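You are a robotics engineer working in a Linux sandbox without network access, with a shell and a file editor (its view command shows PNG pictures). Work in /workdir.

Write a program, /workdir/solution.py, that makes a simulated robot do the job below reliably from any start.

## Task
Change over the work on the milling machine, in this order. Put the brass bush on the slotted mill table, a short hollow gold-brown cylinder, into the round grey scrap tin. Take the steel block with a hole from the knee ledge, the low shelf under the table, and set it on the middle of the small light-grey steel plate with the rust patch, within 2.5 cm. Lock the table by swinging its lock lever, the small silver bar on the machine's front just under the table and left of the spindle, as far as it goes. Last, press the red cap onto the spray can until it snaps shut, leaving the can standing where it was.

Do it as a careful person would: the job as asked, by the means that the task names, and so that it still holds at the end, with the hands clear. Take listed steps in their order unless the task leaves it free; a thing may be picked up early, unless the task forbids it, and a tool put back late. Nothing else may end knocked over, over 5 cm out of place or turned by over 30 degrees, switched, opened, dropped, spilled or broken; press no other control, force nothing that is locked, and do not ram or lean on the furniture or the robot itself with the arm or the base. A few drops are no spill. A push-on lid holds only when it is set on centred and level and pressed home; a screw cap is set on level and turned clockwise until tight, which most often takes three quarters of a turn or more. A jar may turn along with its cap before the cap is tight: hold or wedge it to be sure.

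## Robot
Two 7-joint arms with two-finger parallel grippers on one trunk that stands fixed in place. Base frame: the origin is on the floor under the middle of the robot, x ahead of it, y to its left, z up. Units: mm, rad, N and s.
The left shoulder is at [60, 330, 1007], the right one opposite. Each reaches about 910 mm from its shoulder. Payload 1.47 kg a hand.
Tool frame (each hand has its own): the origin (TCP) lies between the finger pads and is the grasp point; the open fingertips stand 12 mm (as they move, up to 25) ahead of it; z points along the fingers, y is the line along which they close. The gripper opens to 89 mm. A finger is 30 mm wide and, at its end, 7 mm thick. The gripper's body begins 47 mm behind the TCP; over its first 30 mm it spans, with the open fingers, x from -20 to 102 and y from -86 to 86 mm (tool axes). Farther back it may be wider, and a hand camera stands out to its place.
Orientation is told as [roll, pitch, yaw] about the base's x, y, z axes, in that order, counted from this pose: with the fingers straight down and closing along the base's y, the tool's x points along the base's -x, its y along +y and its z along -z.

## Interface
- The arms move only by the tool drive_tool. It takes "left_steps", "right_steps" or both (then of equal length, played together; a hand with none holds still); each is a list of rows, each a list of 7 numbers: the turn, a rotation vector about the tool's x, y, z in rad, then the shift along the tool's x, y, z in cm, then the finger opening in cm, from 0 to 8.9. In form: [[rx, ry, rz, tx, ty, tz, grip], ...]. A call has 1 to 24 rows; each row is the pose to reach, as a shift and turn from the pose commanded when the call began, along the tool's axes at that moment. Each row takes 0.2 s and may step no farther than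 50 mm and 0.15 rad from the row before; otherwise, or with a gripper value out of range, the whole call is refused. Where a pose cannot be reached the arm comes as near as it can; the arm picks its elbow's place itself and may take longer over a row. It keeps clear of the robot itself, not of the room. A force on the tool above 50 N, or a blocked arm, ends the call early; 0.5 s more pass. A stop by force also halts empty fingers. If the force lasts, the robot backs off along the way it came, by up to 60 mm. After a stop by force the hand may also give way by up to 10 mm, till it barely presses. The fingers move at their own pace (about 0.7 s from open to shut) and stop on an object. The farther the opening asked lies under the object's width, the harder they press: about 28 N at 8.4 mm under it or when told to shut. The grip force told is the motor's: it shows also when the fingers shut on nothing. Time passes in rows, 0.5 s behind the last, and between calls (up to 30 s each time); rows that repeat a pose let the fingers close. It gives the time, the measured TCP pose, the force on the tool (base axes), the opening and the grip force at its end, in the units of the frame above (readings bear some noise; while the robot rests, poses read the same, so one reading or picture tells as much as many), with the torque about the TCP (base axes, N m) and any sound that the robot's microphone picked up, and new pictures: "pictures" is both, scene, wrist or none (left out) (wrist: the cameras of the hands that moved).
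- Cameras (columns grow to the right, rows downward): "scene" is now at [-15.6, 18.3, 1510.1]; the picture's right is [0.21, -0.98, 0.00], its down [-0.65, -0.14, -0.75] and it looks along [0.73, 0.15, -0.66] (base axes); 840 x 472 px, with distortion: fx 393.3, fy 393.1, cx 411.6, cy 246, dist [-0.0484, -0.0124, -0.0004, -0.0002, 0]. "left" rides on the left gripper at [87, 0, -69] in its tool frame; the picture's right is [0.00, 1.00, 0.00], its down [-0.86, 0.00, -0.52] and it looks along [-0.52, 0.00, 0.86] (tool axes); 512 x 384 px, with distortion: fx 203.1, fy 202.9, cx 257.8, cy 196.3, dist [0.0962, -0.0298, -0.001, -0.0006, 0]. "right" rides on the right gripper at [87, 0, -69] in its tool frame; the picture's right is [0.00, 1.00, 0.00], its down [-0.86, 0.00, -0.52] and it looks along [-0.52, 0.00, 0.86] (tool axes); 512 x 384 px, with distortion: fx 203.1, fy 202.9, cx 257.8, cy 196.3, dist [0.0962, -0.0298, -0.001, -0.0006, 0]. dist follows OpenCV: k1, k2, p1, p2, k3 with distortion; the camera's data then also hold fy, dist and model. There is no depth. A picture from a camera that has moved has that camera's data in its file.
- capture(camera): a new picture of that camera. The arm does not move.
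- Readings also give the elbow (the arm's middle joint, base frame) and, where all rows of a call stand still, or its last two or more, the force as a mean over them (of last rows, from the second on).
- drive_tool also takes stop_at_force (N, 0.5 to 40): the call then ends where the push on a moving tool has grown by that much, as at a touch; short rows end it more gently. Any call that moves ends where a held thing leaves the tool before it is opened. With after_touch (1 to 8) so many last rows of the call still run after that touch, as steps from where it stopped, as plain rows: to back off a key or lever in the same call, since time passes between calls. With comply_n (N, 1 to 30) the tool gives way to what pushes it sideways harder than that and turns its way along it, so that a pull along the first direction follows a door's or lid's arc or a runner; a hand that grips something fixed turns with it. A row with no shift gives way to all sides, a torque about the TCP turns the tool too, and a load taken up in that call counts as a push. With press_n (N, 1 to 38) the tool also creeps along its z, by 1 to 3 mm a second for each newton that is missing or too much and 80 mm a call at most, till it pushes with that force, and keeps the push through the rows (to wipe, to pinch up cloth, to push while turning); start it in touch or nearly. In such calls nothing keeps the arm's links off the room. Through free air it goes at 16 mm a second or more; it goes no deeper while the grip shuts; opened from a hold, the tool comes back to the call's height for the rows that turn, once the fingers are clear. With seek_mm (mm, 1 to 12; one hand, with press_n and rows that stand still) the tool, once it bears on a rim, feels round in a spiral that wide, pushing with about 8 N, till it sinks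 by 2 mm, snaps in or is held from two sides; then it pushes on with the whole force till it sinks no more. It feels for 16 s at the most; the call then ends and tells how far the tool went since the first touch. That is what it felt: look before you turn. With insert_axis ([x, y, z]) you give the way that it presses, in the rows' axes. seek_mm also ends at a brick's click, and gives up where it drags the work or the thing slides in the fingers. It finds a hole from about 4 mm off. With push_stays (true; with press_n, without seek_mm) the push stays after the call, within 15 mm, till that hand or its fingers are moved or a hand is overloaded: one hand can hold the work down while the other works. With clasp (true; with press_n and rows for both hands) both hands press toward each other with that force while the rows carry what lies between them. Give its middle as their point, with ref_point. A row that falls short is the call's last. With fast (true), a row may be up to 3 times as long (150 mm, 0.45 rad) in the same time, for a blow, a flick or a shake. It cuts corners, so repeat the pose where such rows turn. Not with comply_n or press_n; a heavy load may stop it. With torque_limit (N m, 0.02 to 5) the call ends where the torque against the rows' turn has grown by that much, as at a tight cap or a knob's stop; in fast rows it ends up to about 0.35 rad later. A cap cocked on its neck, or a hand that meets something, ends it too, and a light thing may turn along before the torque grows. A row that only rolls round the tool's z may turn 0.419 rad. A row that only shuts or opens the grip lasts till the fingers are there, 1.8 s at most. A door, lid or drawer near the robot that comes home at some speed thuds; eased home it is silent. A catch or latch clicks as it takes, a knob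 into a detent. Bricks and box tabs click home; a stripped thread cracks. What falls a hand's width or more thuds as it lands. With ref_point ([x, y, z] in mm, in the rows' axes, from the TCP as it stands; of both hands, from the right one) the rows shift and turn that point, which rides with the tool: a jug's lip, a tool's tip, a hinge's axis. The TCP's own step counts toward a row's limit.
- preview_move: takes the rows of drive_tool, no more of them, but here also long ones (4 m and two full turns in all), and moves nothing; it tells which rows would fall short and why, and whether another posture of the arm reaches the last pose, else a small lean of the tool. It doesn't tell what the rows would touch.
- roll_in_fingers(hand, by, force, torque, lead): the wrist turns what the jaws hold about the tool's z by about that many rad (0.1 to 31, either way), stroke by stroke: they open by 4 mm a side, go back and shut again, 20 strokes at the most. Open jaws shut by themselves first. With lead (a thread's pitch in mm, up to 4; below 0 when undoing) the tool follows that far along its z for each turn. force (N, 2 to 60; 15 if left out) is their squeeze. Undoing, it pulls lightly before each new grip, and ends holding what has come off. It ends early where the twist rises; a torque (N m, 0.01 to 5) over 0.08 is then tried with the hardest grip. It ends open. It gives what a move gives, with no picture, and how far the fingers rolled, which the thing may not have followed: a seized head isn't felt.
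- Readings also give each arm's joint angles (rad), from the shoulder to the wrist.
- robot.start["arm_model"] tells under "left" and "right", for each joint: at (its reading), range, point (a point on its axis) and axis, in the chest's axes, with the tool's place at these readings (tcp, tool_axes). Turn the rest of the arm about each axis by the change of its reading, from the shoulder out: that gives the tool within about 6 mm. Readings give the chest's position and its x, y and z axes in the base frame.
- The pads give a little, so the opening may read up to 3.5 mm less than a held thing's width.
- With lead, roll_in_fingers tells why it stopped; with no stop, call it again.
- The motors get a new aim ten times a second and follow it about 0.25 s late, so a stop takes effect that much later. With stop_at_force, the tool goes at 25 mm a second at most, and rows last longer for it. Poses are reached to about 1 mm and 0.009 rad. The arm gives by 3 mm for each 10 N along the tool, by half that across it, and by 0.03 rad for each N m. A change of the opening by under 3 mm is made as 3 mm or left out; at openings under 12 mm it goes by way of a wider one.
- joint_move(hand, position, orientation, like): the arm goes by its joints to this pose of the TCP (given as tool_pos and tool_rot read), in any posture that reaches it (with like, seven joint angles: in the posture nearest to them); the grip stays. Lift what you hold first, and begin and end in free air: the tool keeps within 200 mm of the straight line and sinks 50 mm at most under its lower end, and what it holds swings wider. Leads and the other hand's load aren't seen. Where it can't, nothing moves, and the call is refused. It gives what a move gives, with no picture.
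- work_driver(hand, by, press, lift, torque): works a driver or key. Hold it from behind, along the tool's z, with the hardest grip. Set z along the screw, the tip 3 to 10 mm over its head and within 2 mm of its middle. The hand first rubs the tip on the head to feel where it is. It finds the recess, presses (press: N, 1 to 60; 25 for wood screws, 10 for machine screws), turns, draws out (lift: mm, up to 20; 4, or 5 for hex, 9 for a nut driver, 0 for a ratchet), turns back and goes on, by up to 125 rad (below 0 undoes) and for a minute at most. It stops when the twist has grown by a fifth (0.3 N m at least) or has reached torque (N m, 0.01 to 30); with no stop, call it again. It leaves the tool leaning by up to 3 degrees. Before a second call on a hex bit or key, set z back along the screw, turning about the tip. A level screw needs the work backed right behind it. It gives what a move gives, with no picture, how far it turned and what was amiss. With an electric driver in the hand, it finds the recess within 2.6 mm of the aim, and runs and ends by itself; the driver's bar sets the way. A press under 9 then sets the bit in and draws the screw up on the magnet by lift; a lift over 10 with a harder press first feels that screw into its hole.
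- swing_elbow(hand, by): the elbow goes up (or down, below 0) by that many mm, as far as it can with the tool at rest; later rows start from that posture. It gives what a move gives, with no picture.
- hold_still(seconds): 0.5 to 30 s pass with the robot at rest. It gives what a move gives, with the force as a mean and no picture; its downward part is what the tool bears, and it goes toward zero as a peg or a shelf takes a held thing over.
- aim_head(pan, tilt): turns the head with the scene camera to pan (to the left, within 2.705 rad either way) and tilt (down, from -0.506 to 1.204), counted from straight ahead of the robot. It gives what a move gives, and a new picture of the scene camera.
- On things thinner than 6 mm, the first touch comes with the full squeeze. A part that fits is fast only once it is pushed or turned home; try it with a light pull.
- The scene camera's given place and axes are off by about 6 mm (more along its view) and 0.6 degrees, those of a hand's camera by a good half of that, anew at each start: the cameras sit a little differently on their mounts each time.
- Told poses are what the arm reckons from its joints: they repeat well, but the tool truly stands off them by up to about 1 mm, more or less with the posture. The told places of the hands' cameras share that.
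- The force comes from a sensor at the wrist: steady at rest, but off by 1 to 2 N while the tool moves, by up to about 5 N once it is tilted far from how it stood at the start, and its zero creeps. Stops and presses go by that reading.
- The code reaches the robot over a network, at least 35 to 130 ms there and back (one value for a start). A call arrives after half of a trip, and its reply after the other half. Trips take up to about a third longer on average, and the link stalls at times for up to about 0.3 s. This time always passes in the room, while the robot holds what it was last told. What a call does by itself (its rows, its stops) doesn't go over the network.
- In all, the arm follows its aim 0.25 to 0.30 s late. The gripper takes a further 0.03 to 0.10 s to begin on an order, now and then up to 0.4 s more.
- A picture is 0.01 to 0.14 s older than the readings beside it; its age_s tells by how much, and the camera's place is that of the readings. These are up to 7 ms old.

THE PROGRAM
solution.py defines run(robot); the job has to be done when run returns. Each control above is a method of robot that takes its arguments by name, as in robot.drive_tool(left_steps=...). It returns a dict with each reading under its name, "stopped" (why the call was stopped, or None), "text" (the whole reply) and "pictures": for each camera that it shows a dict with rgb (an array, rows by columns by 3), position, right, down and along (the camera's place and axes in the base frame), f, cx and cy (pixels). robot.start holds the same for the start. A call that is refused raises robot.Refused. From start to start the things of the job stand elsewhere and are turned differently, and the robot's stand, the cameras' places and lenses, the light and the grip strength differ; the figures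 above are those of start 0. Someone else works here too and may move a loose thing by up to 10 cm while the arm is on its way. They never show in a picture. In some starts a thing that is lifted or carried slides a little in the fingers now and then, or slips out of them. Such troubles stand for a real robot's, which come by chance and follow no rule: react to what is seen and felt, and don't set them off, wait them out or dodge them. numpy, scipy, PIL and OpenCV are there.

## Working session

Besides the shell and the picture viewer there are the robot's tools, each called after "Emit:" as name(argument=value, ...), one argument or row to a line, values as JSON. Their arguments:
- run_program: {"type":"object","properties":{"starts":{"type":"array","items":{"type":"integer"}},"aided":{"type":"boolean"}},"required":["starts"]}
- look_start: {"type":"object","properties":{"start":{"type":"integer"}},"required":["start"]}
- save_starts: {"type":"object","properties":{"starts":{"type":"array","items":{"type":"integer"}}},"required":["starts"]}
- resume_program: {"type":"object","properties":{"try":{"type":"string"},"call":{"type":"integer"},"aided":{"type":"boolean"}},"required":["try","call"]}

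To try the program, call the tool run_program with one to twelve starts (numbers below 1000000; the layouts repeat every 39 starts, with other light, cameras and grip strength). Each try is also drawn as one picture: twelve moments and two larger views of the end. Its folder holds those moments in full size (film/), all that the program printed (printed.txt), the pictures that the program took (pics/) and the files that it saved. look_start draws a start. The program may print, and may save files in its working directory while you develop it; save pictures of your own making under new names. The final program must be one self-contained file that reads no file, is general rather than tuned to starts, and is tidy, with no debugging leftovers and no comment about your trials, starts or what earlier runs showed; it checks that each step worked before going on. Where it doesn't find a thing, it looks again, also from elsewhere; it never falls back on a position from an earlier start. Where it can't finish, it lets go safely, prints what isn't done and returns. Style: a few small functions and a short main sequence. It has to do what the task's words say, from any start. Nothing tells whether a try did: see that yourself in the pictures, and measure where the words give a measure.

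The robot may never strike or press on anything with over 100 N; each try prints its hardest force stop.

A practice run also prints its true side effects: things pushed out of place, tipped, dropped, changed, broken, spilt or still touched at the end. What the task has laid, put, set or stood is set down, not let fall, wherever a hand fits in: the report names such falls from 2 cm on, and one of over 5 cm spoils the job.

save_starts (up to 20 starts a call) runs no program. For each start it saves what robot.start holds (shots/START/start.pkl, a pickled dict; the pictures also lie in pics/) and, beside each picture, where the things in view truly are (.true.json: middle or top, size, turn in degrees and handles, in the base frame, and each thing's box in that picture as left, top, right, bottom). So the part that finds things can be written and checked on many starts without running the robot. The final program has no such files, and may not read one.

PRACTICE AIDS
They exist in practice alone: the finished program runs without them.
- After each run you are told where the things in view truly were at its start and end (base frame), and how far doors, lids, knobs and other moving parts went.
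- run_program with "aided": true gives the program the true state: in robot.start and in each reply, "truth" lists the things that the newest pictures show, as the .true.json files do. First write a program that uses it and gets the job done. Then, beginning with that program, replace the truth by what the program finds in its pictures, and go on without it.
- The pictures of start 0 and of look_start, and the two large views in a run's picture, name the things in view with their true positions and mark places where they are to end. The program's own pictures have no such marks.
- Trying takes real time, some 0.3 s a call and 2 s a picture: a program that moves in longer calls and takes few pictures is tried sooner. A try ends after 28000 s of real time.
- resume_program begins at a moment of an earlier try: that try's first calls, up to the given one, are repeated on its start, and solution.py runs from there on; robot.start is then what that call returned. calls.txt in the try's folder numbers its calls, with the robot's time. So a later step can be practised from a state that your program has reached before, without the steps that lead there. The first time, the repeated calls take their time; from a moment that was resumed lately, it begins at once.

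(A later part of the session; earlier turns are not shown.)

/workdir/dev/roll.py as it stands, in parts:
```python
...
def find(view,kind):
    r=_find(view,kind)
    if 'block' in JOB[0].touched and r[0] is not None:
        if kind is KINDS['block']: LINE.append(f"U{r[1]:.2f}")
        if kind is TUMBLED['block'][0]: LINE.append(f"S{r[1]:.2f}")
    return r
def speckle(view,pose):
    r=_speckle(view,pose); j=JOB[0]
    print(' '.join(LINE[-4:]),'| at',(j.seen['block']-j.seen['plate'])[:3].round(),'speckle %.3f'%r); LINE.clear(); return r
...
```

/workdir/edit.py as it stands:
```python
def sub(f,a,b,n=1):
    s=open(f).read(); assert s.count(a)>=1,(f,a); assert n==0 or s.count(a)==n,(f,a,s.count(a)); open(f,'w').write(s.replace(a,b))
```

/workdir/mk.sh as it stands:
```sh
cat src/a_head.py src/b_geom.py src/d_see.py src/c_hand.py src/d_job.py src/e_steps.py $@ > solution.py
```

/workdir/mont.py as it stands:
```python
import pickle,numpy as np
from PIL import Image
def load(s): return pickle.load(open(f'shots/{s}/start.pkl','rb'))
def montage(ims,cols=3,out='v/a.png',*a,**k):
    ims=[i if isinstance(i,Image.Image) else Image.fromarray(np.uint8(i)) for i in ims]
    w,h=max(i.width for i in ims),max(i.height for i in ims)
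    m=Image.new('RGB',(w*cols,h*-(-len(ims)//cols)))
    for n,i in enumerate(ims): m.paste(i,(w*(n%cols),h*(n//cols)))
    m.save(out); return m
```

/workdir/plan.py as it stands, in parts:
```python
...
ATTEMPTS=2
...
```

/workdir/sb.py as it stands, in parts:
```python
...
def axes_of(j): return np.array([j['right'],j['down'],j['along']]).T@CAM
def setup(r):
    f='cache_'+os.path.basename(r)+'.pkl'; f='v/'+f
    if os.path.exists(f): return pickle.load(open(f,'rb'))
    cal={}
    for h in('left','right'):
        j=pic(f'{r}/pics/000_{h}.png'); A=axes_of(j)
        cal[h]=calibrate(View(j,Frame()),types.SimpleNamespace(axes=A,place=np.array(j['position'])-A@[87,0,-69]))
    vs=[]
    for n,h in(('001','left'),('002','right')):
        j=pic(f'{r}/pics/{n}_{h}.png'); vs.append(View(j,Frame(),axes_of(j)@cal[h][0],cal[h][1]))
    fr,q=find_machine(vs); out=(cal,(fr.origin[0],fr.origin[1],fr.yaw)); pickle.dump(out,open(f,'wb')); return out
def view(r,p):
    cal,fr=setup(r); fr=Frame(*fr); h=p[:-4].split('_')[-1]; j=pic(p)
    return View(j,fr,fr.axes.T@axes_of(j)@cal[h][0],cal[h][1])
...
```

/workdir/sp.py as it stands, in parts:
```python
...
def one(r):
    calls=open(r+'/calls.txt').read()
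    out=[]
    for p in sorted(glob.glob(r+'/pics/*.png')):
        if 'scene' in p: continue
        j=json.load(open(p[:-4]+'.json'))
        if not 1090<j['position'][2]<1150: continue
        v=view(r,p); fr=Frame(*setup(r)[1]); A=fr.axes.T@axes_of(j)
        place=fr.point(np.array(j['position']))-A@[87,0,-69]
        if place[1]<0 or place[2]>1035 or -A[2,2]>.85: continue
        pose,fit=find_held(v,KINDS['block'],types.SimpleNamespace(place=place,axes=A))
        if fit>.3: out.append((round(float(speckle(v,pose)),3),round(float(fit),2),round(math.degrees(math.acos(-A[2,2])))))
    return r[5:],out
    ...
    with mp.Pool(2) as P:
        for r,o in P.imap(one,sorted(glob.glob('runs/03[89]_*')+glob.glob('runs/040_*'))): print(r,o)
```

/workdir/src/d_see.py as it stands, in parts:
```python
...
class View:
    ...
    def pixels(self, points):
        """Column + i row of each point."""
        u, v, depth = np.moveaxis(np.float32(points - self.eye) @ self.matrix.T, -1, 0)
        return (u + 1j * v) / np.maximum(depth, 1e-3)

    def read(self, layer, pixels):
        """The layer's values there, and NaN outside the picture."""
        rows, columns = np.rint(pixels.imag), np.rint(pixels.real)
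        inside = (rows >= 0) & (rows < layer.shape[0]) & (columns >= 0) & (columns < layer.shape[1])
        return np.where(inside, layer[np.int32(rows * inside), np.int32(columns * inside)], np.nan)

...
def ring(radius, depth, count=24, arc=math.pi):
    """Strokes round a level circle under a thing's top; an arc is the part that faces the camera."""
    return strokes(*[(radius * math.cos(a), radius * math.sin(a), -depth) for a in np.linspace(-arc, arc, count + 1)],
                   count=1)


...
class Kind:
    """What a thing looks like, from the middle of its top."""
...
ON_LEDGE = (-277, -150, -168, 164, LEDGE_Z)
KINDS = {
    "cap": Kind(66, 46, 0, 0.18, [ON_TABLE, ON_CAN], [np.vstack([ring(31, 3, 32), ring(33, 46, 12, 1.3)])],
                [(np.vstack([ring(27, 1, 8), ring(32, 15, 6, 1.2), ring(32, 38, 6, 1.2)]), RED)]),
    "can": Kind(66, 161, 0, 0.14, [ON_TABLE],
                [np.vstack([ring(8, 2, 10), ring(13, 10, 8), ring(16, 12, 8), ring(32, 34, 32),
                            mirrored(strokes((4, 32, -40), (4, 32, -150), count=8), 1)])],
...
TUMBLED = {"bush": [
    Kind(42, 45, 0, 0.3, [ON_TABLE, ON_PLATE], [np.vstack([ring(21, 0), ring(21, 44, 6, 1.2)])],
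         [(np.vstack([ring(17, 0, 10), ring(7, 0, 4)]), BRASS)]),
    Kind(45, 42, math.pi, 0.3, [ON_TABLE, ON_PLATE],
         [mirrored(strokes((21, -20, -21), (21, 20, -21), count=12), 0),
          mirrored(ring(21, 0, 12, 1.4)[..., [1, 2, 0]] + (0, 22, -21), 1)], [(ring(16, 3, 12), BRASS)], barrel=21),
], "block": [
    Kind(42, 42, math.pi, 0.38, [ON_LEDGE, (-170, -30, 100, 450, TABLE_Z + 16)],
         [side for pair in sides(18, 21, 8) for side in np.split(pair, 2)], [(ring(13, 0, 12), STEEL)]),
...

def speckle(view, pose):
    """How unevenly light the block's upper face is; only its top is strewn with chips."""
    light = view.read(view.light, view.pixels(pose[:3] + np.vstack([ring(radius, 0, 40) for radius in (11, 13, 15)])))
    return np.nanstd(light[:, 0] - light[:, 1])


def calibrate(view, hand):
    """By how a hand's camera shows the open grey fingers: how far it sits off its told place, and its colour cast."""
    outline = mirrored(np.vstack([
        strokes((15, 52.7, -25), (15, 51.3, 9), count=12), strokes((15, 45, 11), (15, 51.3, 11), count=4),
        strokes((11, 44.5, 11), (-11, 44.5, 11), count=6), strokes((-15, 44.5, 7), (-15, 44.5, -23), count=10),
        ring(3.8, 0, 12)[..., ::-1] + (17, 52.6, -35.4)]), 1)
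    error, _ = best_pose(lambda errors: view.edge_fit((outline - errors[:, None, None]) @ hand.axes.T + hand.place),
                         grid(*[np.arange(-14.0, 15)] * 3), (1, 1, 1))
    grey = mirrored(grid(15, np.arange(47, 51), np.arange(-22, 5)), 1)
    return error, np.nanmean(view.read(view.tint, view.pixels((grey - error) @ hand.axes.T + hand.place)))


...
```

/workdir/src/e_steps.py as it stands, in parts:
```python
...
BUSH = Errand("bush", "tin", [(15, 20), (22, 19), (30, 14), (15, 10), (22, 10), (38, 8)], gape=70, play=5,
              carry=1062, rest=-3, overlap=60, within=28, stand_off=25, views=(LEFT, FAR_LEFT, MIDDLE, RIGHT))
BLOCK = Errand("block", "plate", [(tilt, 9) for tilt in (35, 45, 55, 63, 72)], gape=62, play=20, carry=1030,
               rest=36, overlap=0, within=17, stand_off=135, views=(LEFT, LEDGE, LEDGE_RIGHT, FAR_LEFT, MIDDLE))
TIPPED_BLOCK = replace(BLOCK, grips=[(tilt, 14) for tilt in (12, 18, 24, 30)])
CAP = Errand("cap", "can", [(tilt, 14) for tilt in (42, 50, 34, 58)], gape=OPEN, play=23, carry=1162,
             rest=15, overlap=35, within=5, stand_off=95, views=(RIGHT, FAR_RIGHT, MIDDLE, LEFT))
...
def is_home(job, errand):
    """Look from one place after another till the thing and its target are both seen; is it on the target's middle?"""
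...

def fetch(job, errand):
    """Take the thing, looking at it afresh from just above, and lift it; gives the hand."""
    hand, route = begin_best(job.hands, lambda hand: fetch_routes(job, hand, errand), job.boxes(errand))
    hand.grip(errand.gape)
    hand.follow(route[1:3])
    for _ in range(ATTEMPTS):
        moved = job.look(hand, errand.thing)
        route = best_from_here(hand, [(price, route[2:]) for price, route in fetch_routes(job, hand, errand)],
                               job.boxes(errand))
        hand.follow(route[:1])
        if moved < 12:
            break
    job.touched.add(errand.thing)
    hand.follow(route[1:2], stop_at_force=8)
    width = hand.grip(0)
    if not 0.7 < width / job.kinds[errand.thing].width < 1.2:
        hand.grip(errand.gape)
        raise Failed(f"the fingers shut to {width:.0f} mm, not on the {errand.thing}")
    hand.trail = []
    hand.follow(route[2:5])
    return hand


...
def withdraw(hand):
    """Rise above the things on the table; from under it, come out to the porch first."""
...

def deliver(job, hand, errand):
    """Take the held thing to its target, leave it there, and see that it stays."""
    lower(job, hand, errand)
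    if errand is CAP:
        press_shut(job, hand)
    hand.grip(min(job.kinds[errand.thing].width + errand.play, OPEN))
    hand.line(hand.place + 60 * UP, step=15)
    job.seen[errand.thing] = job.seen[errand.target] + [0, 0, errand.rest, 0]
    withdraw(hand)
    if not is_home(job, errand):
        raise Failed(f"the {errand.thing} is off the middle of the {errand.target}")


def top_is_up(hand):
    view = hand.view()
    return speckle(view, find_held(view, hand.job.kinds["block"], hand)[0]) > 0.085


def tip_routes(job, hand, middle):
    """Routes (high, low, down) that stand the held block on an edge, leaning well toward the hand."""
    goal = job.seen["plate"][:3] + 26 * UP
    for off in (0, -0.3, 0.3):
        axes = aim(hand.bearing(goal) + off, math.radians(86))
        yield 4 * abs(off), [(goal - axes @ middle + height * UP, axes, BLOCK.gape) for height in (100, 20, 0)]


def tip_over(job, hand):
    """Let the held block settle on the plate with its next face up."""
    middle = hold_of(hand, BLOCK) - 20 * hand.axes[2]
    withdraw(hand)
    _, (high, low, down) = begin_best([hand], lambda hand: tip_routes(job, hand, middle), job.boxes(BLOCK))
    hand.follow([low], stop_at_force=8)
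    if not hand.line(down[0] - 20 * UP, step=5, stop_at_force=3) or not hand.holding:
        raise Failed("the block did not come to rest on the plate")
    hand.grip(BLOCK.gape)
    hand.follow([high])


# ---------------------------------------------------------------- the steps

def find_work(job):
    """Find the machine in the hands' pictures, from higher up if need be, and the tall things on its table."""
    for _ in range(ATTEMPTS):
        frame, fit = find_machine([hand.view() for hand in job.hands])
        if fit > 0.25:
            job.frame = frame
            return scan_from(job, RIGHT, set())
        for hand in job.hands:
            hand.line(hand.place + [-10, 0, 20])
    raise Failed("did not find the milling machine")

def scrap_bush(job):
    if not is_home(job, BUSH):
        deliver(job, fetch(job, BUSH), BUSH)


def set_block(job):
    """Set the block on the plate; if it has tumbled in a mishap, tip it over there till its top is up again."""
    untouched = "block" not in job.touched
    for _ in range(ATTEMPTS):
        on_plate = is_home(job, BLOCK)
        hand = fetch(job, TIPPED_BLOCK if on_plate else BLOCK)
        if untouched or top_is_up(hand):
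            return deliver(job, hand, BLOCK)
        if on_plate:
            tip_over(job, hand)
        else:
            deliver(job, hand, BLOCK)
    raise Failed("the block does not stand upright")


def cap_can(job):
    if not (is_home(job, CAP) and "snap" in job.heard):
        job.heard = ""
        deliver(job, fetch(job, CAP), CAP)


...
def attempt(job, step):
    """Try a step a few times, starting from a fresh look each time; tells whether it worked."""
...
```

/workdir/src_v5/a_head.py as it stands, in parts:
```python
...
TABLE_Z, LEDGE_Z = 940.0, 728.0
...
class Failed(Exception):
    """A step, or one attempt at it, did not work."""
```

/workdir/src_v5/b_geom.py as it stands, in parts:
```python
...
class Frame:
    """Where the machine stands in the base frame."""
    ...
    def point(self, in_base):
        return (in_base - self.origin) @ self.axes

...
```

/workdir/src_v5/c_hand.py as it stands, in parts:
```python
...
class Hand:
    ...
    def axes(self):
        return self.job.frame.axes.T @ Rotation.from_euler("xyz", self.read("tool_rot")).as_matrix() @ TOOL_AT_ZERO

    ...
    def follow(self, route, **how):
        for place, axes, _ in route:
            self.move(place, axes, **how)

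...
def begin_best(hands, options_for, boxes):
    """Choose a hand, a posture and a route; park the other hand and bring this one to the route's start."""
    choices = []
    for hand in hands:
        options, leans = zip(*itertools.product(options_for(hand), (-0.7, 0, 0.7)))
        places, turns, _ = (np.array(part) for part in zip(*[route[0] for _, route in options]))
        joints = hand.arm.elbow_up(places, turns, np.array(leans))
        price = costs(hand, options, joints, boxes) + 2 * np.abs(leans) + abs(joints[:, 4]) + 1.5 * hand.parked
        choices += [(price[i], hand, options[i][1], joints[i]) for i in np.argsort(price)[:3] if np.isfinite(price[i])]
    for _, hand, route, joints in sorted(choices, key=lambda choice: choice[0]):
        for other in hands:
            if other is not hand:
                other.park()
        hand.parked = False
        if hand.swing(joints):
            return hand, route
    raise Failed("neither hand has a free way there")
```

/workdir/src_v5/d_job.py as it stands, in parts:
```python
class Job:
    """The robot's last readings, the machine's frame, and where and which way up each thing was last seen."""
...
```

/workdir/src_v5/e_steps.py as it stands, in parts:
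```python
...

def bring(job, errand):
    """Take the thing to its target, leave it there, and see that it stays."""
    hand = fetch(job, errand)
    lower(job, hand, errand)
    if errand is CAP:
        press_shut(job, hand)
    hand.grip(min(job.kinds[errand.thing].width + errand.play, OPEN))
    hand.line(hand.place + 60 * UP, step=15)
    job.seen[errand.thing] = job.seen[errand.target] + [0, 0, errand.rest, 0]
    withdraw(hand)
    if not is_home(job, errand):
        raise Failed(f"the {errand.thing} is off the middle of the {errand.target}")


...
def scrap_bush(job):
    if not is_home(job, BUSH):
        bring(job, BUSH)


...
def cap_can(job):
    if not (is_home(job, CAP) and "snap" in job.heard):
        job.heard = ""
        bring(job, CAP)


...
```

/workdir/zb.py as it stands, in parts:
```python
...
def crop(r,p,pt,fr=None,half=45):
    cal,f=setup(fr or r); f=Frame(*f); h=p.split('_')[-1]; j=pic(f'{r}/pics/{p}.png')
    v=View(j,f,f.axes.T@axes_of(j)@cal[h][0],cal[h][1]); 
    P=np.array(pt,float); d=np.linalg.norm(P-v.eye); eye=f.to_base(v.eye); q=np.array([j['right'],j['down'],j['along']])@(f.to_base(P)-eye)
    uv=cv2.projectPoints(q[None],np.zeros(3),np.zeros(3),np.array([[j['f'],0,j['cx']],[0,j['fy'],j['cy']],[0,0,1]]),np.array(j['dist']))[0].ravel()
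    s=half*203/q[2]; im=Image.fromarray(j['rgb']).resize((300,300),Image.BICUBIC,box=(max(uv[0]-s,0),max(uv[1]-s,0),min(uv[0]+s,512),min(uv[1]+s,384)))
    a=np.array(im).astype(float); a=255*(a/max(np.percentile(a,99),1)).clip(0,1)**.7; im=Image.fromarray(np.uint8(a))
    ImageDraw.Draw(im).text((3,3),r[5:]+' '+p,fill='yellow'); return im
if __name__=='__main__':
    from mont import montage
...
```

```bash
cd /workdir && cat > zc.py <<'E'
from zb import *
from mont import montage
def hovers(r):
    fr=Frame(*setup(r)[1]); out=[]
    for p in sorted(glob.glob(r+'/pics/*.png')):
        if 'scene' in p: continue
        j=json.load(open(p[:-4]+'.json')); A=fr.axes.T@axes_of(j); place=fr.point(np.array(j['position']))-A@[87,0,-69]
        if -A[2,2]>.85 and int(os.path.basename(p)[:3])>80 and 1035<place[2]<1075 and place[1]>100: out.append((p,place))
    return out
if __name__=='__main__':
    ims=[]
    for r in sys.argv[1:]:
        r='runs/'+r
        for p,place in hovers(r)[:5]:
            v=view(r,p); res=[find(v,replace(k,grounds=[(place[0]-30,place[0]+40,place[1]-30,place[1]+30,956)])) for k in (KINDS['block'],SIDE2)]
            pose=max(res,key=lambda x:x[1])[0]
            print(p[9:],[round(float(f),2) for _,f in res],round(float(speckle(v,pose)),3))
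            ims.append(crop(r,os.path.basename(p)[:-4],pose[:3],half=32).resize((200,200)))
    montage(ims,7)
E
echo 'SIDE2=TUMBLED["block"][0]' >> sb.py; export OMP_NUM_THREADS=1; python zc.py 045_start413 045_start401 045_start412 045_start410
```

```text
start413/pics/090_left.png [0.56, 0.42] 0.147
start413/pics/121_left.png [0.27, 0.34] 0.041
start413/pics/152_left.png [0.62, 0.43] 0.063
start413/pics/182_left.png [0.28, 0.53] 0.05
start413/pics/212_left.png [0.6, 0.36] 0.149
start401/pics/092_left.png [0.61, 0.37] 0.116
start401/pics/126_left.png [0.19, 0.48] 0.046
start401/pics/163_left.png [0.21, 0.56] 0.047
start412/pics/108_left.png [0.62, 0.41] 0.133
start412/pics/140_left.png [0.29, 0.56] 0.05
start410/pics/099_right.png [0.6, 0.3] 0.115
start410/pics/131_right.png [0.3, 0.47] 0.057
start410/pics/165_right.png [0.29, 0.42] 0.053
start410/pics/198_right.png [0.28, 0.46] 0.058
start410/pics/231_right.png [0.28, 0.5] 0.056
```

View /workdir/v/a.png

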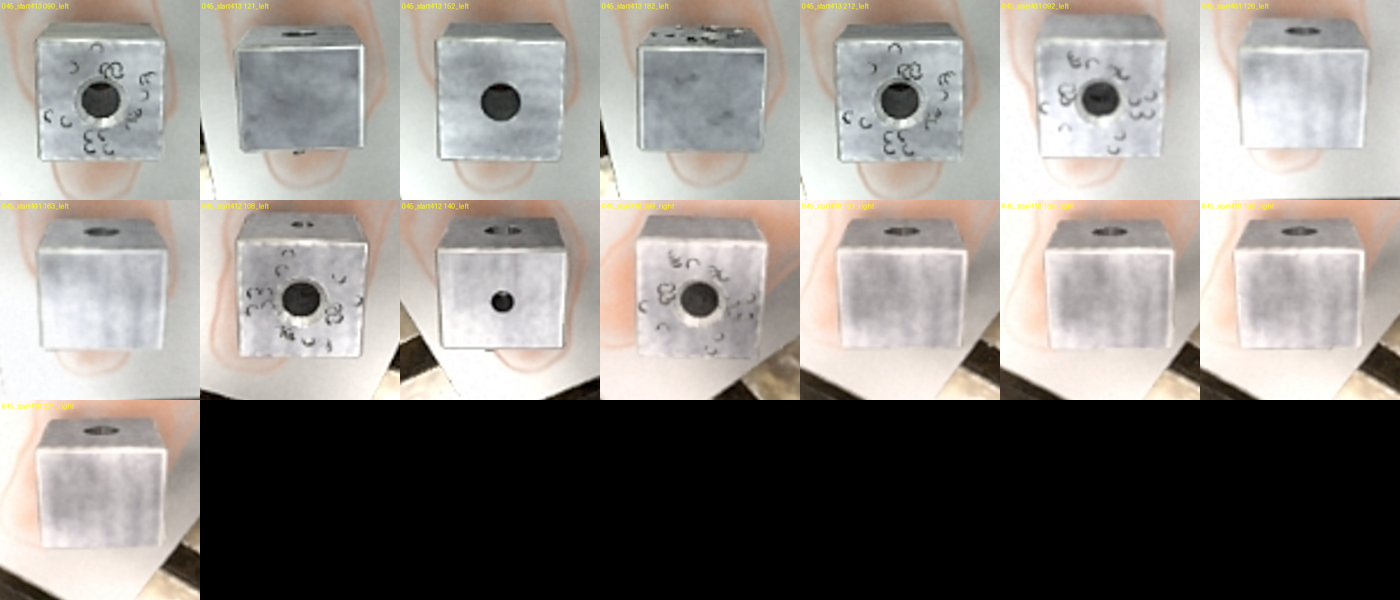

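```bash
cd /workdir && cat > sp2.py <<'E'
from zc import *
def stats(v,pose):
    P=np.vstack([ring(r,0,90)[:,0] for r in np.arange(9.5,16.1,.5)]); L=v.read(v.light,v.pixels(pose[:3]+P))
    R=np.array([v.read(v.light,v.pixels(pose[:3]+ring(r,0,36))) for r in np.arange(10,16.1,1)])
    d2=R[:,:,1]-(R[:,:,0]+np.roll(R[:,:,1],-1,1))/2
    return [float(speckle(v,pose)),float(np.nanmedian(L)-np.nanpercentile(L,1)),float(-np.nanpercentile(d2,2)),float(np.nanstd(d2))]
def one(r):
    out=[]; fr=Frame(*setup(r)[1])
    if '045' in r or '046' in r:
        for p,place in hovers(r):
            v=view(r,p); res=[find(v,replace(k,grounds=[(place[0]-30,place[0]+40,place[1]-30,place[1]+30,956)])) for k in (KINDS['block'],SIDE2)]
            k=int(res[1][1]>res[0][1]); out.append(('side' if k else 'hole',r[9:],stats(v,res[k][0]),0))
    else:
        for p in sorted(glob.glob(r+'/pics/*.png')):
            if 'scene' in p: continue
            j=json.load(open(p[:-4]+'.json')); A=fr.axes.T@axes_of(j); place=fr.point(np.array(j['position']))-A@[87,0,-69]
            if place[2]<830 and -A[2,2]>.29 and place[1]>110:
                v=view(r,p); pose,f=find(v,KINDS['block']); g=find(v,SIDE2)[1]
                if f>.37: out.append(('top',r[9:],stats(v,pose),(round(float(f),2),round(float(g),2))))
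                break
    return out
if __name__=='__main__':
    with mp.Pool(2) as P: R=sum(P.map(one,sorted(glob.glob('runs/03[89]_*')+glob.glob('runs/04[056]_*'))),[])
    for k in('top','side'):
        S=np.array([x[2] for x in R if x[0]==k]); print(k,len(S),'min',S.min(0).round(3),'med',np.median(S,0).round(3),'max',S.max(0).round(3))
    for x in R:
        if x[0]=='hole': print(x[1],np.round(x[2],3))
    print([x[3] for x in R if x[0]=='top'])
E
export OMP_NUM_THREADS=1; python sp2.py
```

```text
top 26 min [0.082 0.14  0.11  0.058] med [0.113 0.33  0.2   0.081] max [0.149 0.631 0.3   0.123]
side 10 min [0.041 0.152 0.062 0.03 ] med [0.052 0.2   0.078 0.034] max [0.058 0.243 0.096 0.039]
start401 [0.116 0.479 0.306 0.107]
start410 [0.115 0.412 0.279 0.093]
start412 [0.133 0.493 0.272 0.109]
start413 [0.147 0.423 0.314 0.113]
start413 [0.063 0.262 0.1   0.042]
start413 [0.149 0.435 0.391 0.131]
[(0.59, 0.54), (0.67, 0.41), (0.54, 0.53), (0.61, 0.46), (0.59, 0.43), (0.53, 0.5), (0.7, 0.37), (0.67, 0.34), (0.68, 0.37), (0.71, 0.44), (0.7, 0.44), (0.57, 0.4), (0.67, 0.48), (0.58, 0.54), (0.71, 0.42), (0.7, 0.37), (0.59, 0.5), (0.66, 0.37), (0.61, 0.42), (0.58, 0.5), (0.6, 0.45), (0.57, 0.49), (0.71, 0.35), (0.64, 0.36), (0.65, 0.45), (0.66, 0.53)]
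```

```bash
cd /workdir && python - <<'E'
from edit import sub
f='src/e_steps.py'
s=open(f).read()
a=s.index('def top_is_up'); b=s.index('def tip_routes')
s=s[:a]+s[b:]
a=s.index('def set_block'); b=s.index('def cap_can')
s=s[:a]+'''def set_block(job):
    mishap = "block" in job.touched
    if not is_home(job, BLOCK):
        bring(job, BLOCK)
    if mishap:
        stand_up(job)


'''+s[b:]
open(f,'w').write(s)
sub(f,'''def deliver(job, hand, errand):
    """Take the held thing to its target, leave it there, and see that it stays."""
''','''def bring(job, errand):
    """Take the thing to its target, leave it there, and see that it stays."""
    hand, route = approach(job, errand)
    take(job, hand, route, errand)
''')
sub(f,'deliver(job, fetch(job, BUSH), BUSH)','bring(job, BUSH)')
sub(f,'deliver(job, fetch(job, CAP), CAP)','bring(job, CAP)')
sub(f,'''def fetch(job, errand):
    """Take the thing, looking at it afresh from just above, and lift it; gives the hand."""''','''def approach(job, errand):
    """Bring a hand just above the thing and look at it afresh from there; gives the hand and its route on."""''')
sub(f,'''            break
    job.touched.add(errand.thing)
''','''            break
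    return hand, route


def take(job, hand, route, errand):
    """Grasp the thing and lift it."""
    job.touched.add(errand.thing)
''')
sub(f,'''    hand.follow(route[2:5])
    return hand
''','''    hand.follow(route[2:5])
''')
sub(f,'''    hand.follow([high])
''','''    hand.follow([high])


def stand_up(job):
    """Tip the block over on the plate, in case it has tumbled, till its top is up."""
    for _ in range(ATTEMPTS):
        hand, route = approach(job, TIPPED_BLOCK)
        if top_is_up(hand.view(), job.seen["block"]):
            return withdraw(hand)
        take(job, hand, route, TIPPED_BLOCK)
        tip_over(job, hand)
        if not is_home(job, BLOCK):
            bring(job, BLOCK)
    raise Failed("the block does not stand upright")
''')
f='src/d_see.py'
s=open(f).read()
a=s.index('def speckle'); b=s.index('def calibrate')
s=s[:a]+'''def top_is_up(view, pose):
    """Whether the block's upper face is speckled, as only its top is, with chips."""
    rings = np.array([ring(radius, 0, 36)[:, 0] for radius in range(10, 16)])
    light = view.read(view.light, view.pixels(pose[:3] + rings))
    return np.nanstd(np.diff(light, 2)) > 0.11


'''+s[b:]
open(f,'w').write(s)
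sub(f,'Kind(42, 42, math.pi, 0.38, [ON_LEDGE, (-170, -30, 100, 450, TABLE_Z + 16)],','Kind(42, 42, math.pi, 0.37, [ON_LEDGE, (-170, -20, 100, 450, TABLE_Z + 16)],')
E
cat > dev/roll.py <<'E'


np.set_printoptions(suppress=True)
_find,_top,_tip=find,top_is_up,tip_over
LINE=[]
def find(view,kind):
    r=_find(view,kind)
    if 'block' in JOB[0].touched and r[0] is not None:
        if kind is KINDS['block']: LINE.append(f"U{r[1]:.2f}")
        if kind is TUMBLED['block'][0]: LINE.append(f"S{r[1]:.2f}")
    return r
def top_is_up(view,pose):
    rings = np.array([ring(radius, 0, 36)[:, 0] for radius in range(10, 16)]); j=JOB[0]
    r=np.nanstd(np.diff(view.read(view.light, view.pixels(pose[:3] + rings)), 2))
    print(' '.join(LINE[-4:]),(j.seen['block']-j.seen['plate'])[:2].round(),'%.3f'%r); LINE.clear(); return _top(view,pose)
JOB=[]
def upset(job):
    hand,route=approach(job,TIPPED_BLOCK); top_is_up(hand.view(),job.seen['block']); take(job,hand,route,TIPPED_BLOCK); tip_over(job,hand)
def run(robot):
    job=Job(robot); JOB.append(job)
    if attempt(job,find_work) and attempt(job,scrap_bush) and attempt(job,set_block):
        attempt(job,upset)
        print(attempt(job,set_block))
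E
sh mk.sh dev/roll.py; awk 'length>120' src/*.py; cat plan.py | head -60
```

```text
"offline planning check on the kinematic stand-in: python plan.py '<starts>' [jitter seed]"
import sys,time,io,multiprocessing as mp
exec(''.join(open(f'src/{n}.py').read() for n in('a_head','b_geom','d_see','c_hand','d_job','e_steps')))
TUMBLED={}
from fake import Fake
from frames import frame
from cases import local,NAMES
calibrate=lambda *a:(np.zeros(3),0); View=lambda *a:None; Hand.view=lambda s:s
def find_machine(v): return Frame(*FR),1
def find(hand,kind):
    n=[k for k in KINDS if KINDS[k] is kind][0]; T=TR[n]
    return T.copy(),float(abs(T[1]-hand.place[1])<260 and (T[2]<900)==(hand.place[2]<1000 and hand.place[0]<-180 and hand.place[2]<970) and not(n=='can' and TR['cap'][2]>1100))
def hold_of(h,e): return e.grips[0][1]*h.axes[2]+[0,0,tips_ahead(KINDS[e.thing].width)-13]
_lower=lower
def lower(job,hand,errand):
    try: _lower(job,hand,errand)
    except Failed as e:
        if 'come to rest' not in str(e): raise
    hand.move(hand.place+20*UP); job.heard='snap' if errand is CAP else ''
    TR[errand.thing]=TR[errand.target]+[0,0,errand.rest,0]
    print(errand.thing,hand.name[0],'%.0f'%np.degrees(np.arccos(-hand.axes[2,2])),end='; ')
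push_home=lambda *a,**k:None
_g=Hand.grip
def g2(s,o): _g(s,o); return 59 if s.place[1]<0 and s.place[2]>900 else 42
Hand.grip=g2
see_lever=lambda h:(LEVER_PIVOT,1.22)
ATTEMPTS=2
_c=costs
def costs(hand,o,j,b):
    p=_c(hand,o,j,b)
    if len(o)>20 and len(o[0][1])>1 and len({tuple(x) for x in j})>1: print('<%s %.0f>'%(hand.name[0],p.min()),end='')
    return p
def setup(s,seed=None):
    global FR,TR
    f=Fake(s); FR=np.array(frame(s)); TR={n:local(FR,f.t[N]) for n,N in NAMES.items()}
    if seed is not None:
        g=np.random.default_rng([seed,s]); TR['block']=np.array([g.uniform(-255,-190),g.uniform(118,150),764,g.uniform(0,7)])
    return f
def one(a):
    out=io.StringIO(); t=time.time(); f=setup(*a); b=TR['block'].copy()
    with contextlib.redirect_stdout(out): run(f)
    return f'{a[0]} ({FR[0]:.0f},{FR[1]:.0f}) blk {b[0]:.0f},{b[1]:.0f},{np.degrees(wrap(b[3],np.pi/2)):.0f}: '+out.getvalue().replace('\n',' | ')+f' {time.time()-t:.0f}s'
if __name__=='__main__':
    with mp.Pool(2) as P:
        for r in P.imap(one,[(s,int(sys.argv[2]) if len(sys.argv)>2 else None) for s in eval(sys.argv[1])]): print(r,flush=True)
```

Emit:
run_program(
  starts=[409,410,412,426,415,400],
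)

```text
start 409: the program ran to its end; ended at 372 s after 201 calls; force stops 0; side effects: none; picture: runs/046_start409/film.png
truly, at the start (base frame, mm): blind bush middle [615.0, 305.0, 978.0], turned -90.0 degrees; scrap tin middle [595.0, 453.0, 970.0], turned -90.0 degrees; half-chamfered steel block middle [486.0, 224.0, 747.0], turned -123.0 degrees; steel plate middle [615.0, 305.0, 948.0], turned -90.0 degrees; table lock lever middle [520.0, 215.0, 815.0], turned to 0.0 degrees (shut 0.0, open 70.0); penetrating oil can middle [637.0, -260.0, 1021.0], turned 0.0 degrees; quill lock lever middle [643.0, -48.0, 1332.0], turned to 0.0 degrees (shut 0.0, open 80.0); lid middle [555.0, -80.0, 963.0], turned -90.0 degrees; quill middle [675.0, 80.0, 1292.0], slid to -0.0 (shut 0.0, open 60.0); spindle middle [675.0, 80.0, 1168.0], turned to 0.0 degrees (shut 0.0, open 360.0)
truly, at the end (base frame, mm): blind bush middle [597.0, 452.0, 974.0], turned -74.0 degrees; scrap tin middle [594.0, 452.0, 970.0], turned -90.0 degrees; half-chamfered steel block middle [607.0, 303.0, 974.0], turned -165.0 degrees; steel plate middle [615.0, 305.0, 948.0], turned -90.0 degrees; table lock lever middle [520.0, 215.0, 815.0], turned to 0.0 degrees (shut 0.0, open 70.0); penetrating oil can middle [637.0, -260.0, 1021.0], turned 0.0 degrees; steel slug middle [575.0, 452.0, 948.0], turned -90.0 degrees; raw steel block middle [235.0, -790.0, 922.0], turned -98.0 degrees; spindle middle [675.0, 80.0, 1168.0], turned to 0.0 degrees (shut 0.0, open 360.0); mill table middle [649.0, 104.0, 911.0], slid to 0.0 (shut -60.0, open 60.0); quill middle [675.0, 80.0, 1292.0], slid to -0.0 (shut 0.0, open 60.0); red tray middle [280.0, -870.0, 914.0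], turned -91.0 degrees; green tray middle [0.0, -870.0, 914.0], turned -89.0 degrees; saddle middle [665.0, 75.0, 806.0], slid to 0.0 (shut -20.0, open 40.0); left table handwheel middle [608.0, 636.0, 873.0], turned to 0.0 degrees (shut 0.0, open 360.0); lid middle [555.0, -80.0, 963.0], turned -90.0 degrees
truly, parts that move: table lock lever turns from 0 (shut) to 70 (open) degrees: 0 at the start, 0 to 0 on the way, 0 at the end; quill lock lever turns from 0 (shut) to 80 (open) degrees: 0 at the start, 0 to 0 on the way, 0 at the end; quill slides from 0 (shut) to 60 (open) mm: -0 at the start, -0 to -0 on the way, -0 at the end; spindle turns from 0 (shut) to 360 (open) degrees: 0 at the start, 0 to 0 on the way, 0 at the end; left table handwheel turns from 0 (shut) to 360 (open) degrees: 0 at the start, 0 to 0 on the way, 0 at the end; saddle lock lever turns from 0 (shut) to 70 (open) degrees: 0 at the start, 0 to 0 on the way, 0 at the end; mill table slides from -60 (shut) to 60 (open) mm: 0 at the start, 0 to 0 on the way, 0 at the end; right table handwheel turns from 0 (shut) to 360 (open) degrees: 0 at the start, 0 to 0 on the way, 0 at the end
U0.68 S0.44 U0.60 S0.40 [-2.  1.] 0.175
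U0.37 S0.52 U0.28 S0.39 [-7.  0.] 0.061
U0.67 S0.44 U0.62 S0.37 [-3. -2.] 0.065
U0.31 S0.56 U0.29 S0.43 [-11.  -3.] 0.063
U0.70 S0.44 U0.61 S0.37 [-9. -1.] 0.158
True

start 410: the program ran to its end; ended at 366 s after 193 calls; force stops 0; side effects: none; picture: runs/046_start410/film.png
truly, at the start (base frame, mm): blind bush middle [643.0, -298.0, 978.0], turned -135.0 degrees; scrap tin middle [825.0, -264.0, 970.0], turned -48.0 degrees; half-chamfered steel block middle [465.0, -231.0, 746.0], turned -121.0 degrees; steel plate middle [643.0, -298.0, 948.0], turned -135.0 degrees; table lock lever middle [520.0, -286.0, 815.0], turned to 0.0 degrees (shut 0.0, open 70.0); penetrating oil can middle [298.0, -620.0, 1021.0], turned -94.0 degrees; quill lock lever middle [421.0, -560.0, 1332.0], turned to 0.0 degrees (shut 0.0, open 80.0); quill middle [534.0, -491.0, 1292.0], slid to -0.0 (shut 0.0, open 60.0); spindle middle [534.0, -491.0, 1168.0], turned to 0.0 degrees (shut 0.0, open 360.0); lid middle [336.0, -520.0, 963.0], turned -135.0 degrees; mill table middle [533.0, -456.0, 911.0], slid to 0.0 (shut -60.0, open 60.0)
truly, at the end (base frame, mm): blind bush middle [824.0, -262.0, 974.0], turned -77.0 degrees; scrap tin middle [822.0, -262.0, 970.0], turned -48.0 degrees; half-chamfered steel block middle [632.0, -294.0, 974.0], turned -106.0 degrees; steel plate middle [643.0, -298.0, 948.0], turned -135.0 degrees; table lock lever middle [520.0, -286.0, 815.0], turned to 0.0 degrees (shut 0.0, open 70.0); spindle middle [534.0, -491.0, 1168.0], turned to 0.0 degrees (shut 0.0, open 360.0); mill table middle [533.0, -456.0, 911.0], slid to 0.0 (shut -60.0, open 60.0); saddle middle [524.0, -488.0, 806.0], slid to 0.0 (shut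 -20.0, open 40.0); lid middle [336.0, -520.0, 963.0], turned -135.0 degrees; left table handwheel middle [879.0, -51.0, 873.0], turned to 0.0 degrees (shut 0.0, open 360.0); quill lock lever middle [421.0, -560.0, 1332.0], turned to 0.0 degrees (shut 0.0, open 80.0); orange air gun trigger middle [341.0, -390.0, 738.0], turned to -0.0 degrees (shut 0.0, open 14.0); mains switch middle [377.0, -412.0, 1422.0], turned to 90.0 degrees (shut 0.0, open 90.0)
truly, parts that move: table lock lever turns from 0 (shut) to 70 (open) degrees: 0 at the start, 0 to 0 on the way, 0 at the end; quill lock lever turns from 0 (shut) to 80 (open) degrees: 0 at the start, 0 to 0 on the way, 0 at the end; quill slides from 0 (shut) to 60 (open) mm: -0 at the start, -0 to -0 on the way, -0 at the end; spindle turns from 0 (shut) to 360 (open) degrees: 0 at the start, 0 to 0 on the way, 0 at the end; mill table slides from -60 (shut) to 60 (open) mm: 0 at the start, 0 to 0 on the way, 0 at the end; saddle lock lever turns from 0 (shut) to 70 (open) degrees: 0 at the start, 0 to 0 on the way, 0 at the end; orange air gun trigger turns from 0 (shut) to 14 (open) degrees: -0 at the start, -0 to -0 on the way, -0 at the end; saddle slides from -20 (shut) to 40 (open) mm: 0 at the start, 0 to 0 on the way, 0 at the end
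U0.68 S0.41 U0.62 S0.43 [ 1. -1.] 0.183
U0.25 S0.72 U0.37 S0.53 [-9. -2.] 0.070
U0.49 S0.34 U0.57 S0.34 [-2. -2.] 0.069
U0.46 S0.70 U0.36 S0.46 [-7. -3.] 0.062
U0.72 S0.43 U0.60 S0.30 [-9. -4.] 0.172
True

start 412: the program ran to its end; ended at 385 s after 196 calls; force stops 0; side effects: none; picture: runs/046_start412/film.png
truly, at the start (base frame, mm): blind bush middle [565.0, 238.0, 978.0], turned -90.0 degrees; scrap tin middle [609.0, 368.0, 970.0], turned -171.0 degrees; half-chamfered steel block middle [441.0, 173.0, 747.0], turned 152.0 degrees; steel plate middle [565.0, 238.0, 948.0], turned -90.0 degrees; table lock lever middle [470.0, 165.0, 815.0], turned to 0.0 degrees (shut 0.0, open 70.0); penetrating oil can middle [691.0, -286.0, 1021.0], turned 93.0 degrees; mains switch middle [458.0, -25.0, 1422.0], turned to 90.0 degrees (shut 0.0, open 90.0); quill lock lever middle [593.0, -98.0, 1332.0], turned to 0.0 degrees (shut 0.0, open 80.0); lid middle [505.0, -130.0, 963.0], turned -90.0 degrees; spindle middle [625.0, 30.0, 1168.0], turned to 0.0 degrees (shut 0.0, open 360.0); quill middle [625.0, 30.0, 1292.0], slid to -0.0 (shut 0.0, open 60.0); mill table middle [599.0, 54.0, 911.0], slid to 0.0 (shut -60.0, open 60.0); saddle lock lever middle [463.0, -172.0, 805.0], turned to 0.0 degrees (shut 0.0, open 70.0); flat file middle [631.0, -376.0, 947.0], turned -94.0 degrees
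truly, at the end (base frame, mm): blind bush middle [608.0, 370.0, 974.0], turned -74.0 degrees; scrap tin middle [607.0, 369.0, 970.0], turned -171.0 degrees; half-chamfered steel block middle [596.0, 231.0, 974.0], turned 64.0 degrees; steel plate middle [565.0, 238.0, 948.0], turned -90.0 degrees; table lock lever middle [470.0, 165.0, 815.0], turned to 0.0 degrees (shut 0.0, open 70.0); penetrating oil can middle [691.0, -286.0, 1021.0], turned 93.0 degrees; spindle middle [625.0, 30.0, 1168.0], turned to 0.0 degrees (shut 0.0, open 360.0); mill table middle [599.0, 54.0, 911.0], slid to 0.0 (shut -60.0, open 60.0); quill middle [625.0, 30.0, 1292.0], slid to -0.0 (shut 0.0, open 60.0); saddle middle [615.0, 25.0, 806.0], slid to 0.0 (shut -20.0, open 40.0); red tray middle [230.0, -920.0, 914.0], turned -91.0 degrees; lid middle [505.0, -130.0, 963.0], turned -90.0 degrees; left table handwheel middle [558.0, 585.0, 873.0], turned to 0.0 degrees (shut 0.0, open 360.0); green tray middle [-50.0, -920.0, 914.0], turned -89.0 degrees; quill lock lever middle [593.0, -98.0, 1332.0], turned to 0.0 degrees (shut 0.0, open 80.0)
truly, parts that move: table lock lever turns from 0 (shut) to 70 (open) degrees: 0 at the start, 0 to 0 on the way, 0 at the end; mains switch turns from 0 (shut) to 90 (open) degrees: 90 at the start, 90 to 90 on the way, 90 at the end; quill lock lever turns from 0 (shut) to 80 (open) degrees: 0 at the start, 0 to 0 on the way, 0 at the end; spindle turns from 0 (shut) to 360 (open) degrees: 0 at the start, 0 to 0 on the way, 0 at the end; quill slides from 0 (shut) to 60 (open) mm: -0 at the start, -0 to -0 on the way, -0 at the end; mill table slides from -60 (shut) to 60 (open) mm: 0 at the start, 0 to 0 on the way, 0 at the end; saddle lock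 lever turns from 0 (shut) to 70 (open) degrees: 0 at the start, 0 to 0 on the way, 0 at the end; left table handwheel turns from 0 (shut) to 360 (open) degrees: 0 at the start, 0 to 0 on the way, 0 at the end
U0.70 S0.52 U0.62 S0.39 [-3. -1.] 0.220
U0.42 S0.72 U0.37 S0.54 [-3.  4.] 0.071
U0.68 S0.43 U0.56 S0.30 [-3.  1.] 0.064
U0.26 S0.71 U0.44 S0.56 [-7.  3.] 0.059
U0.70 S0.35 U0.72 S0.40 [31. -9.] 0.258
True

start 426: the program ran to its end; ended at 392 s after 205 calls; force stops 0; side effects: none; picture: runs/046_start426/film.png
truly, at the start (base frame, mm): blind bush middle [665.0, 246.0, 978.0], turned -90.0 degrees; scrap tin middle [706.0, 389.0, 970.0], turned 40.0 degrees; half-chamfered steel block middle [468.0, 171.0, 746.0], turned 2.0 degrees; steel plate middle [665.0, 246.0, 948.0], turned -90.0 degrees; table lock lever middle [570.0, 165.0, 815.0], turned to 0.0 degrees (shut 0.0, open 70.0); penetrating oil can middle [757.0, -243.0, 1021.0], turned 172.0 degrees; mains switch middle [558.0, -25.0, 1422.0], turned to 90.0 degrees (shut 0.0, open 90.0); lid middle [605.0, -130.0, 963.0], turned -90.0 degrees; quill lock lever middle [693.0, -98.0, 1332.0], turned to 0.0 degrees (shut 0.0, open 80.0); spindle middle [725.0, 30.0, 1168.0], turned to 0.0 degrees (shut 0.0, open 360.0); quill middle [725.0, 30.0, 1292.0], slid to -0.0 (shut 0.0, open 60.0)
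truly, at the end (base frame, mm): blind bush middle [705.0, 389.0, 974.0], turned -75.0 degrees; scrap tin middle [703.0, 389.0, 970.0], turned 40.0 degrees; half-chamfered steel block middle [658.0, 246.0, 974.0], turned 82.0 degrees; steel plate middle [665.0, 246.0, 948.0], turned -90.0 degrees; table lock lever middle [570.0, 165.0, 815.0], turned to 0.0 degrees (shut 0.0, open 70.0); penetrating oil can middle [757.0, -243.0, 1021.0], turned 172.0 degrees; spindle middle [725.0, 30.0, 1168.0], turned to 0.0 degrees (shut 0.0, open 360.0); mill table middle [699.0, 54.0, 911.0], slid to 0.0 (shut -60.0, open 60.0); quill middle [725.0, 30.0, 1292.0], slid to -0.0 (shut 0.0, open 60.0); saddle middle [715.0, 25.0, 806.0], slid to 0.0 (shut -20.0, open 40.0); green tray middle [50.0, -920.0, 914.0], turned -89.0 degrees; left table handwheel middle [658.0, 585.0, 873.0], turned to 0.0 degrees (shut 0.0, open 360.0); lid middle [605.0, -130.0, 963.0], turned -90.0 degrees; quill lock lever middle [693.0, -98.0, 1332.0], turned to 0.0 degrees (shut 0.0, open 80.0)
truly, parts that move: table lock lever turns from 0 (shut) to 70 (open) degrees: 0 at the start, 0 to 0 on the way, 0 at the end; mains switch turns from 0 (shut) to 90 (open) degrees: 90 at the start, 90 to 90 on the way, 90 at the end; quill lock lever turns from 0 (shut) to 80 (open) degrees: 0 at the start, 0 to 0 on the way, 0 at the end; spindle turns from 0 (shut) to 360 (open) degrees: 0 at the start, 0 to 0 on the way, 0 at the end; quill slides from 0 (shut) to 60 (open) mm: -0 at the start, -0 to -0 on the way, -0 at the end; saddle lock lever turns from 0 (shut) to 70 (open) degrees: 0 at the start, 0 to 0 on the way, 0 at the end; mill table slides from -60 (shut) to 60 (open) mm: 0 at the start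, 0 to 0 on the way, 0 at the end; right table handwheel turns from 0 (shut) to 360 (open) degrees: 0 at the start, 0 to 0 on the way, 0 at the end
U0.63 S0.43 U0.67 S0.40 [-1. -1.] 0.209
U0.51 S0.76 U0.35 S0.58 [-2.  3.] 0.058
U0.66 S0.47 U0.62 S0.34 [-5. -1.] 0.055
U0.30 S0.76 U0.33 S0.55 [-6.  1.] 0.055
U0.70 S0.42 U0.66 S0.33 [-7.  0.] 0.169
True

start 415: the program ran to its end; ended at 359 s after 182 calls; force stops 0; side effects: block knee tipped; half-chamfered steel block was let fall 4 cm into its place; picture: runs/046_start415/film.png
truly, at the start (base frame, mm): blind bush middle [665.0, 178.0, 978.0], turned -90.0 degrees; scrap tin middle [621.0, 301.0, 970.0], turned 173.0 degrees; half-chamfered steel block middle [503.0, 177.0, 746.0], turned 12.0 degrees; steel plate middle [665.0, 178.0, 948.0], turned -90.0 degrees; table lock lever middle [570.0, 165.0, 815.0], turned to 0.0 degrees (shut 0.0, open 70.0); penetrating oil can middle [703.0, -215.0, 1021.0], turned 21.0 degrees; quill lock lever middle [693.0, -98.0, 1332.0], turned to 0.0 degrees (shut 0.0, open 80.0); quill middle [725.0, 30.0, 1292.0], slid to -0.0 (shut 0.0, open 60.0); spindle middle [725.0, 30.0, 1168.0], turned to 0.0 degrees (shut 0.0, open 360.0); steel slug middle [640.0, 299.0, 948.0], turned 173.0 degrees; lid middle [605.0, -130.0, 963.0], turned -90.0 degrees
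truly, at the end (base frame, mm): blind bush middle [617.0, 300.0, 974.0], turned -80.0 degrees; scrap tin middle [618.0, 301.0, 970.0], turned 173.0 degrees; half-chamfered steel block middle [722.0, 174.0, 974.0], turned -164.0 degrees; steel plate middle [665.0, 178.0, 948.0], turned -90.0 degrees; table lock lever middle [570.0, 165.0, 815.0], turned to 0.0 degrees (shut 0.0, open 70.0); penetrating oil can middle [703.0, -215.0, 1021.0], turned 21.0 degrees; steel slug middle [615.0, 282.0, 948.0], turned 173.0 degrees; steel slug middle [620.0, 319.0, 948.0], turned 173.0 degrees; spindle middle [725.0, 30.0, 1168.0], turned to 0.0 degrees (shut 0.0, open 360.0); green tray middle [50.0, -920.0, 914.0], turned -89.0 degrees; quill middle [725.0, 30.0, 1292.0], slid to -0.0 (shut 0.0, open 60.0); mill table middle [699.0, 54.0, 911.0], slid to 0.0 (shut -60.0, open 60.0); left table handwheel middle [658.0, 585.0, 873.0], turned to 0.0 degrees (shut 0.0, open 360.0)
truly, parts that move: table lock lever turns from 0 (shut) to 70 (open) degrees: 0 at the start, 0 to 0 on the way, 0 at the end; quill lock lever turns from 0 (shut) to 80 (open) degrees: 0 at the start, 0 to 0 on the way, 0 at the end; quill slides from 0 (shut) to 60 (open) mm: -0 at the start, -0 to -0 on the way, -0 at the end; spindle turns from 0 (shut) to 360 (open) degrees: 0 at the start, 0 to 0 on the way, 0 at the end; left table handwheel turns from 0 (shut) to 360 (open) degrees: 0 at the start, 0 to 0 on the way, 0 at the end; saddle lock lever turns from 0 (shut) to 70 (open) degrees: 0 at the start, 0 to 0 on the way, 0 at the end; mill table slides from -60 (shut) to 60 (open) mm: 0 at the start, 0 to 0 on the way, 0 at the end; right table handwheel turns from 0 (shut) to 360 (open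) degrees: 0 at the start, 0 to 0 on the way, 0 at the end
U0.56 S0.36 U0.72 S0.38 [-2. -3.] 0.170
U0.37 S0.41 U0.32 S0.40 [-6.  1.] 0.060
U0.59 S0.47 U0.65 S0.43 [-3. -1.] 0.056
U0.32 S0.43 U0.24 S0.39 [ 2. -3.] 0.080
set_block: the left hand did not get through (stopped in row 3 (left hand): the held thing left the tool; the commanded pose is now the measured one)
set_block: neither hand has a free way there
set_block: neither hand has a free way there
set_block: neither hand has a free way there
set_block: neither hand has a free way there
False

start 400: the program ran to its end; ended at 593 s after 313 calls; force stops 0; side effects: none; picture: runs/046_start400/film.png
truly, at the start (base frame, mm): blind bush middle [602.0, 206.0, 978.0], turned -90.0 degrees; scrap tin middle [587.0, 401.0, 970.0], turned -173.0 degrees; half-chamfered steel block middle [492.0, 165.0, 746.0], turned -76.0 degrees; steel plate middle [602.0, 206.0, 948.0], turned -90.0 degrees; table lock lever middle [570.0, 165.0, 815.0], turned to 0.0 degrees (shut 0.0, open 70.0); penetrating oil can middle [713.0, -165.0, 1021.0], turned 113.0 degrees; mains switch middle [558.0, -25.0, 1422.0], turned to 90.0 degrees (shut 0.0, open 90.0); lid middle [605.0, -130.0, 963.0], turned -90.0 degrees; quill lock lever middle [693.0, -98.0, 1332.0], turned to 0.0 degrees (shut 0.0, open 80.0); spindle middle [725.0, 30.0, 1168.0], turned to 0.0 degrees (shut 0.0, open 360.0); quill middle [725.0, 30.0, 1292.0], slid to -0.0 (shut 0.0, open 60.0)
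truly, at the end (base frame, mm): blind bush middle [588.0, 401.0, 974.0], turned -69.0 degrees; scrap tin middle [587.0, 401.0, 970.0], turned -173.0 degrees; half-chamfered steel block middle [598.0, 210.0, 974.0], turned 61.0 degrees; steel plate middle [602.0, 206.0, 948.0], turned -90.0 degrees; table lock lever middle [570.0, 165.0, 815.0], turned to 0.0 degrees (shut 0.0, open 70.0); penetrating oil can middle [713.0, -165.0, 1021.0], turned 113.0 degrees; spindle middle [725.0, 30.0, 1168.0], turned to 0.0 degrees (shut 0.0, open 360.0); mill table middle [699.0, 54.0, 911.0], slid to 0.0 (shut -60.0, open 60.0); quill middle [725.0, 30.0, 1292.0], slid to -0.0 (shut 0.0, open 60.0); raw steel block middle [373.0, -840.0, 922.0], turned -89.0 degrees; saddle middle [715.0, 25.0, 806.0], slid to 0.0 (shut -20.0, open 40.0); lid middle [605.0, -130.0, 963.0], turned -90.0 degrees; green tray middle [50.0, -920.0, 914.0], turned -89.0 degrees; red tray middle [330.0, -920.0, 914.0], turned -91.0 degrees; raw steel block middle [373.0, -920.0, 922.0], turned -86.0 degrees; quill lock lever middle [693.0, -98.0, 1332.0], turned to 0.0 degrees (shut 0.0, open 80.0)
truly, parts that move: table lock lever turns from 0 (shut) to 70 (open) degrees: 0 at the start, 0 to 0 on the way, 0 at the end; mains switch turns from 0 (shut) to 90 (open) degrees: 90 at the start, 90 to 90 on the way, 90 at the end; quill lock lever turns from 0 (shut) to 80 (open) degrees: 0 at the start, 0 to 0 on the way, 0 at the end; spindle turns from 0 (shut) to 360 (open) degrees: 0 at the start, 0 to 0 on the way, 0 at the end; quill slides from 0 (shut) to 60 (open) mm: -0 at the start, -0 to -0 on the way, -0 at the end; saddle lock lever turns from 0 (shut) to 70 (open) degrees: 0 at the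 start, 0 to 0 on the way, 0 at the end; mill table slides from -60 (shut) to 60 (open) mm: 0 at the start, 0 to 0 on the way, 0 at the end; right table handwheel turns from 0 (shut) to 360 (open) degrees: 0 at the start, 0 to 0 on the way, 0 at the end
U0.71 S0.53 U0.64 S0.36 [ 0. -4.] 0.204
upset: the left hand did not get through (stopped in row 2 (left hand): the held thing left the tool; the commanded pose is now the measured one)
U0.68 S0.36 [ 2. -2.] 0.207
upset: the left hand did not get through (stopped in row 2 (left hand): the held thing left the tool; the commanded pose is now the measured one)
U0.68 S0.39 [4. 0.] 0.185
U0.29 S0.73 U0.28 S0.44 [2. 0.] 0.065
U0.69 S0.49 U0.63 S0.40 [-4.  1.] 0.041
U0.39 S0.69 U0.40 S0.49 [-4.  2.] 0.040
set_block: the left hand did not get through (stopped in row 3 (left hand): the held thing left the tool; the commanded pose is now the measured one)
U0.38 S0.65 U0.39 S0.48 [ 1. -3.] 0.052
U0.69 S0.43 U0.59 S0.40 [-3.  1.] 0.047
U0.31 S0.70 U0.32 S0.47 [-10.  -1.] 0.070
U0.71 S0.42 U0.70 S0.43 [-3.  2.] 0.193
True
```

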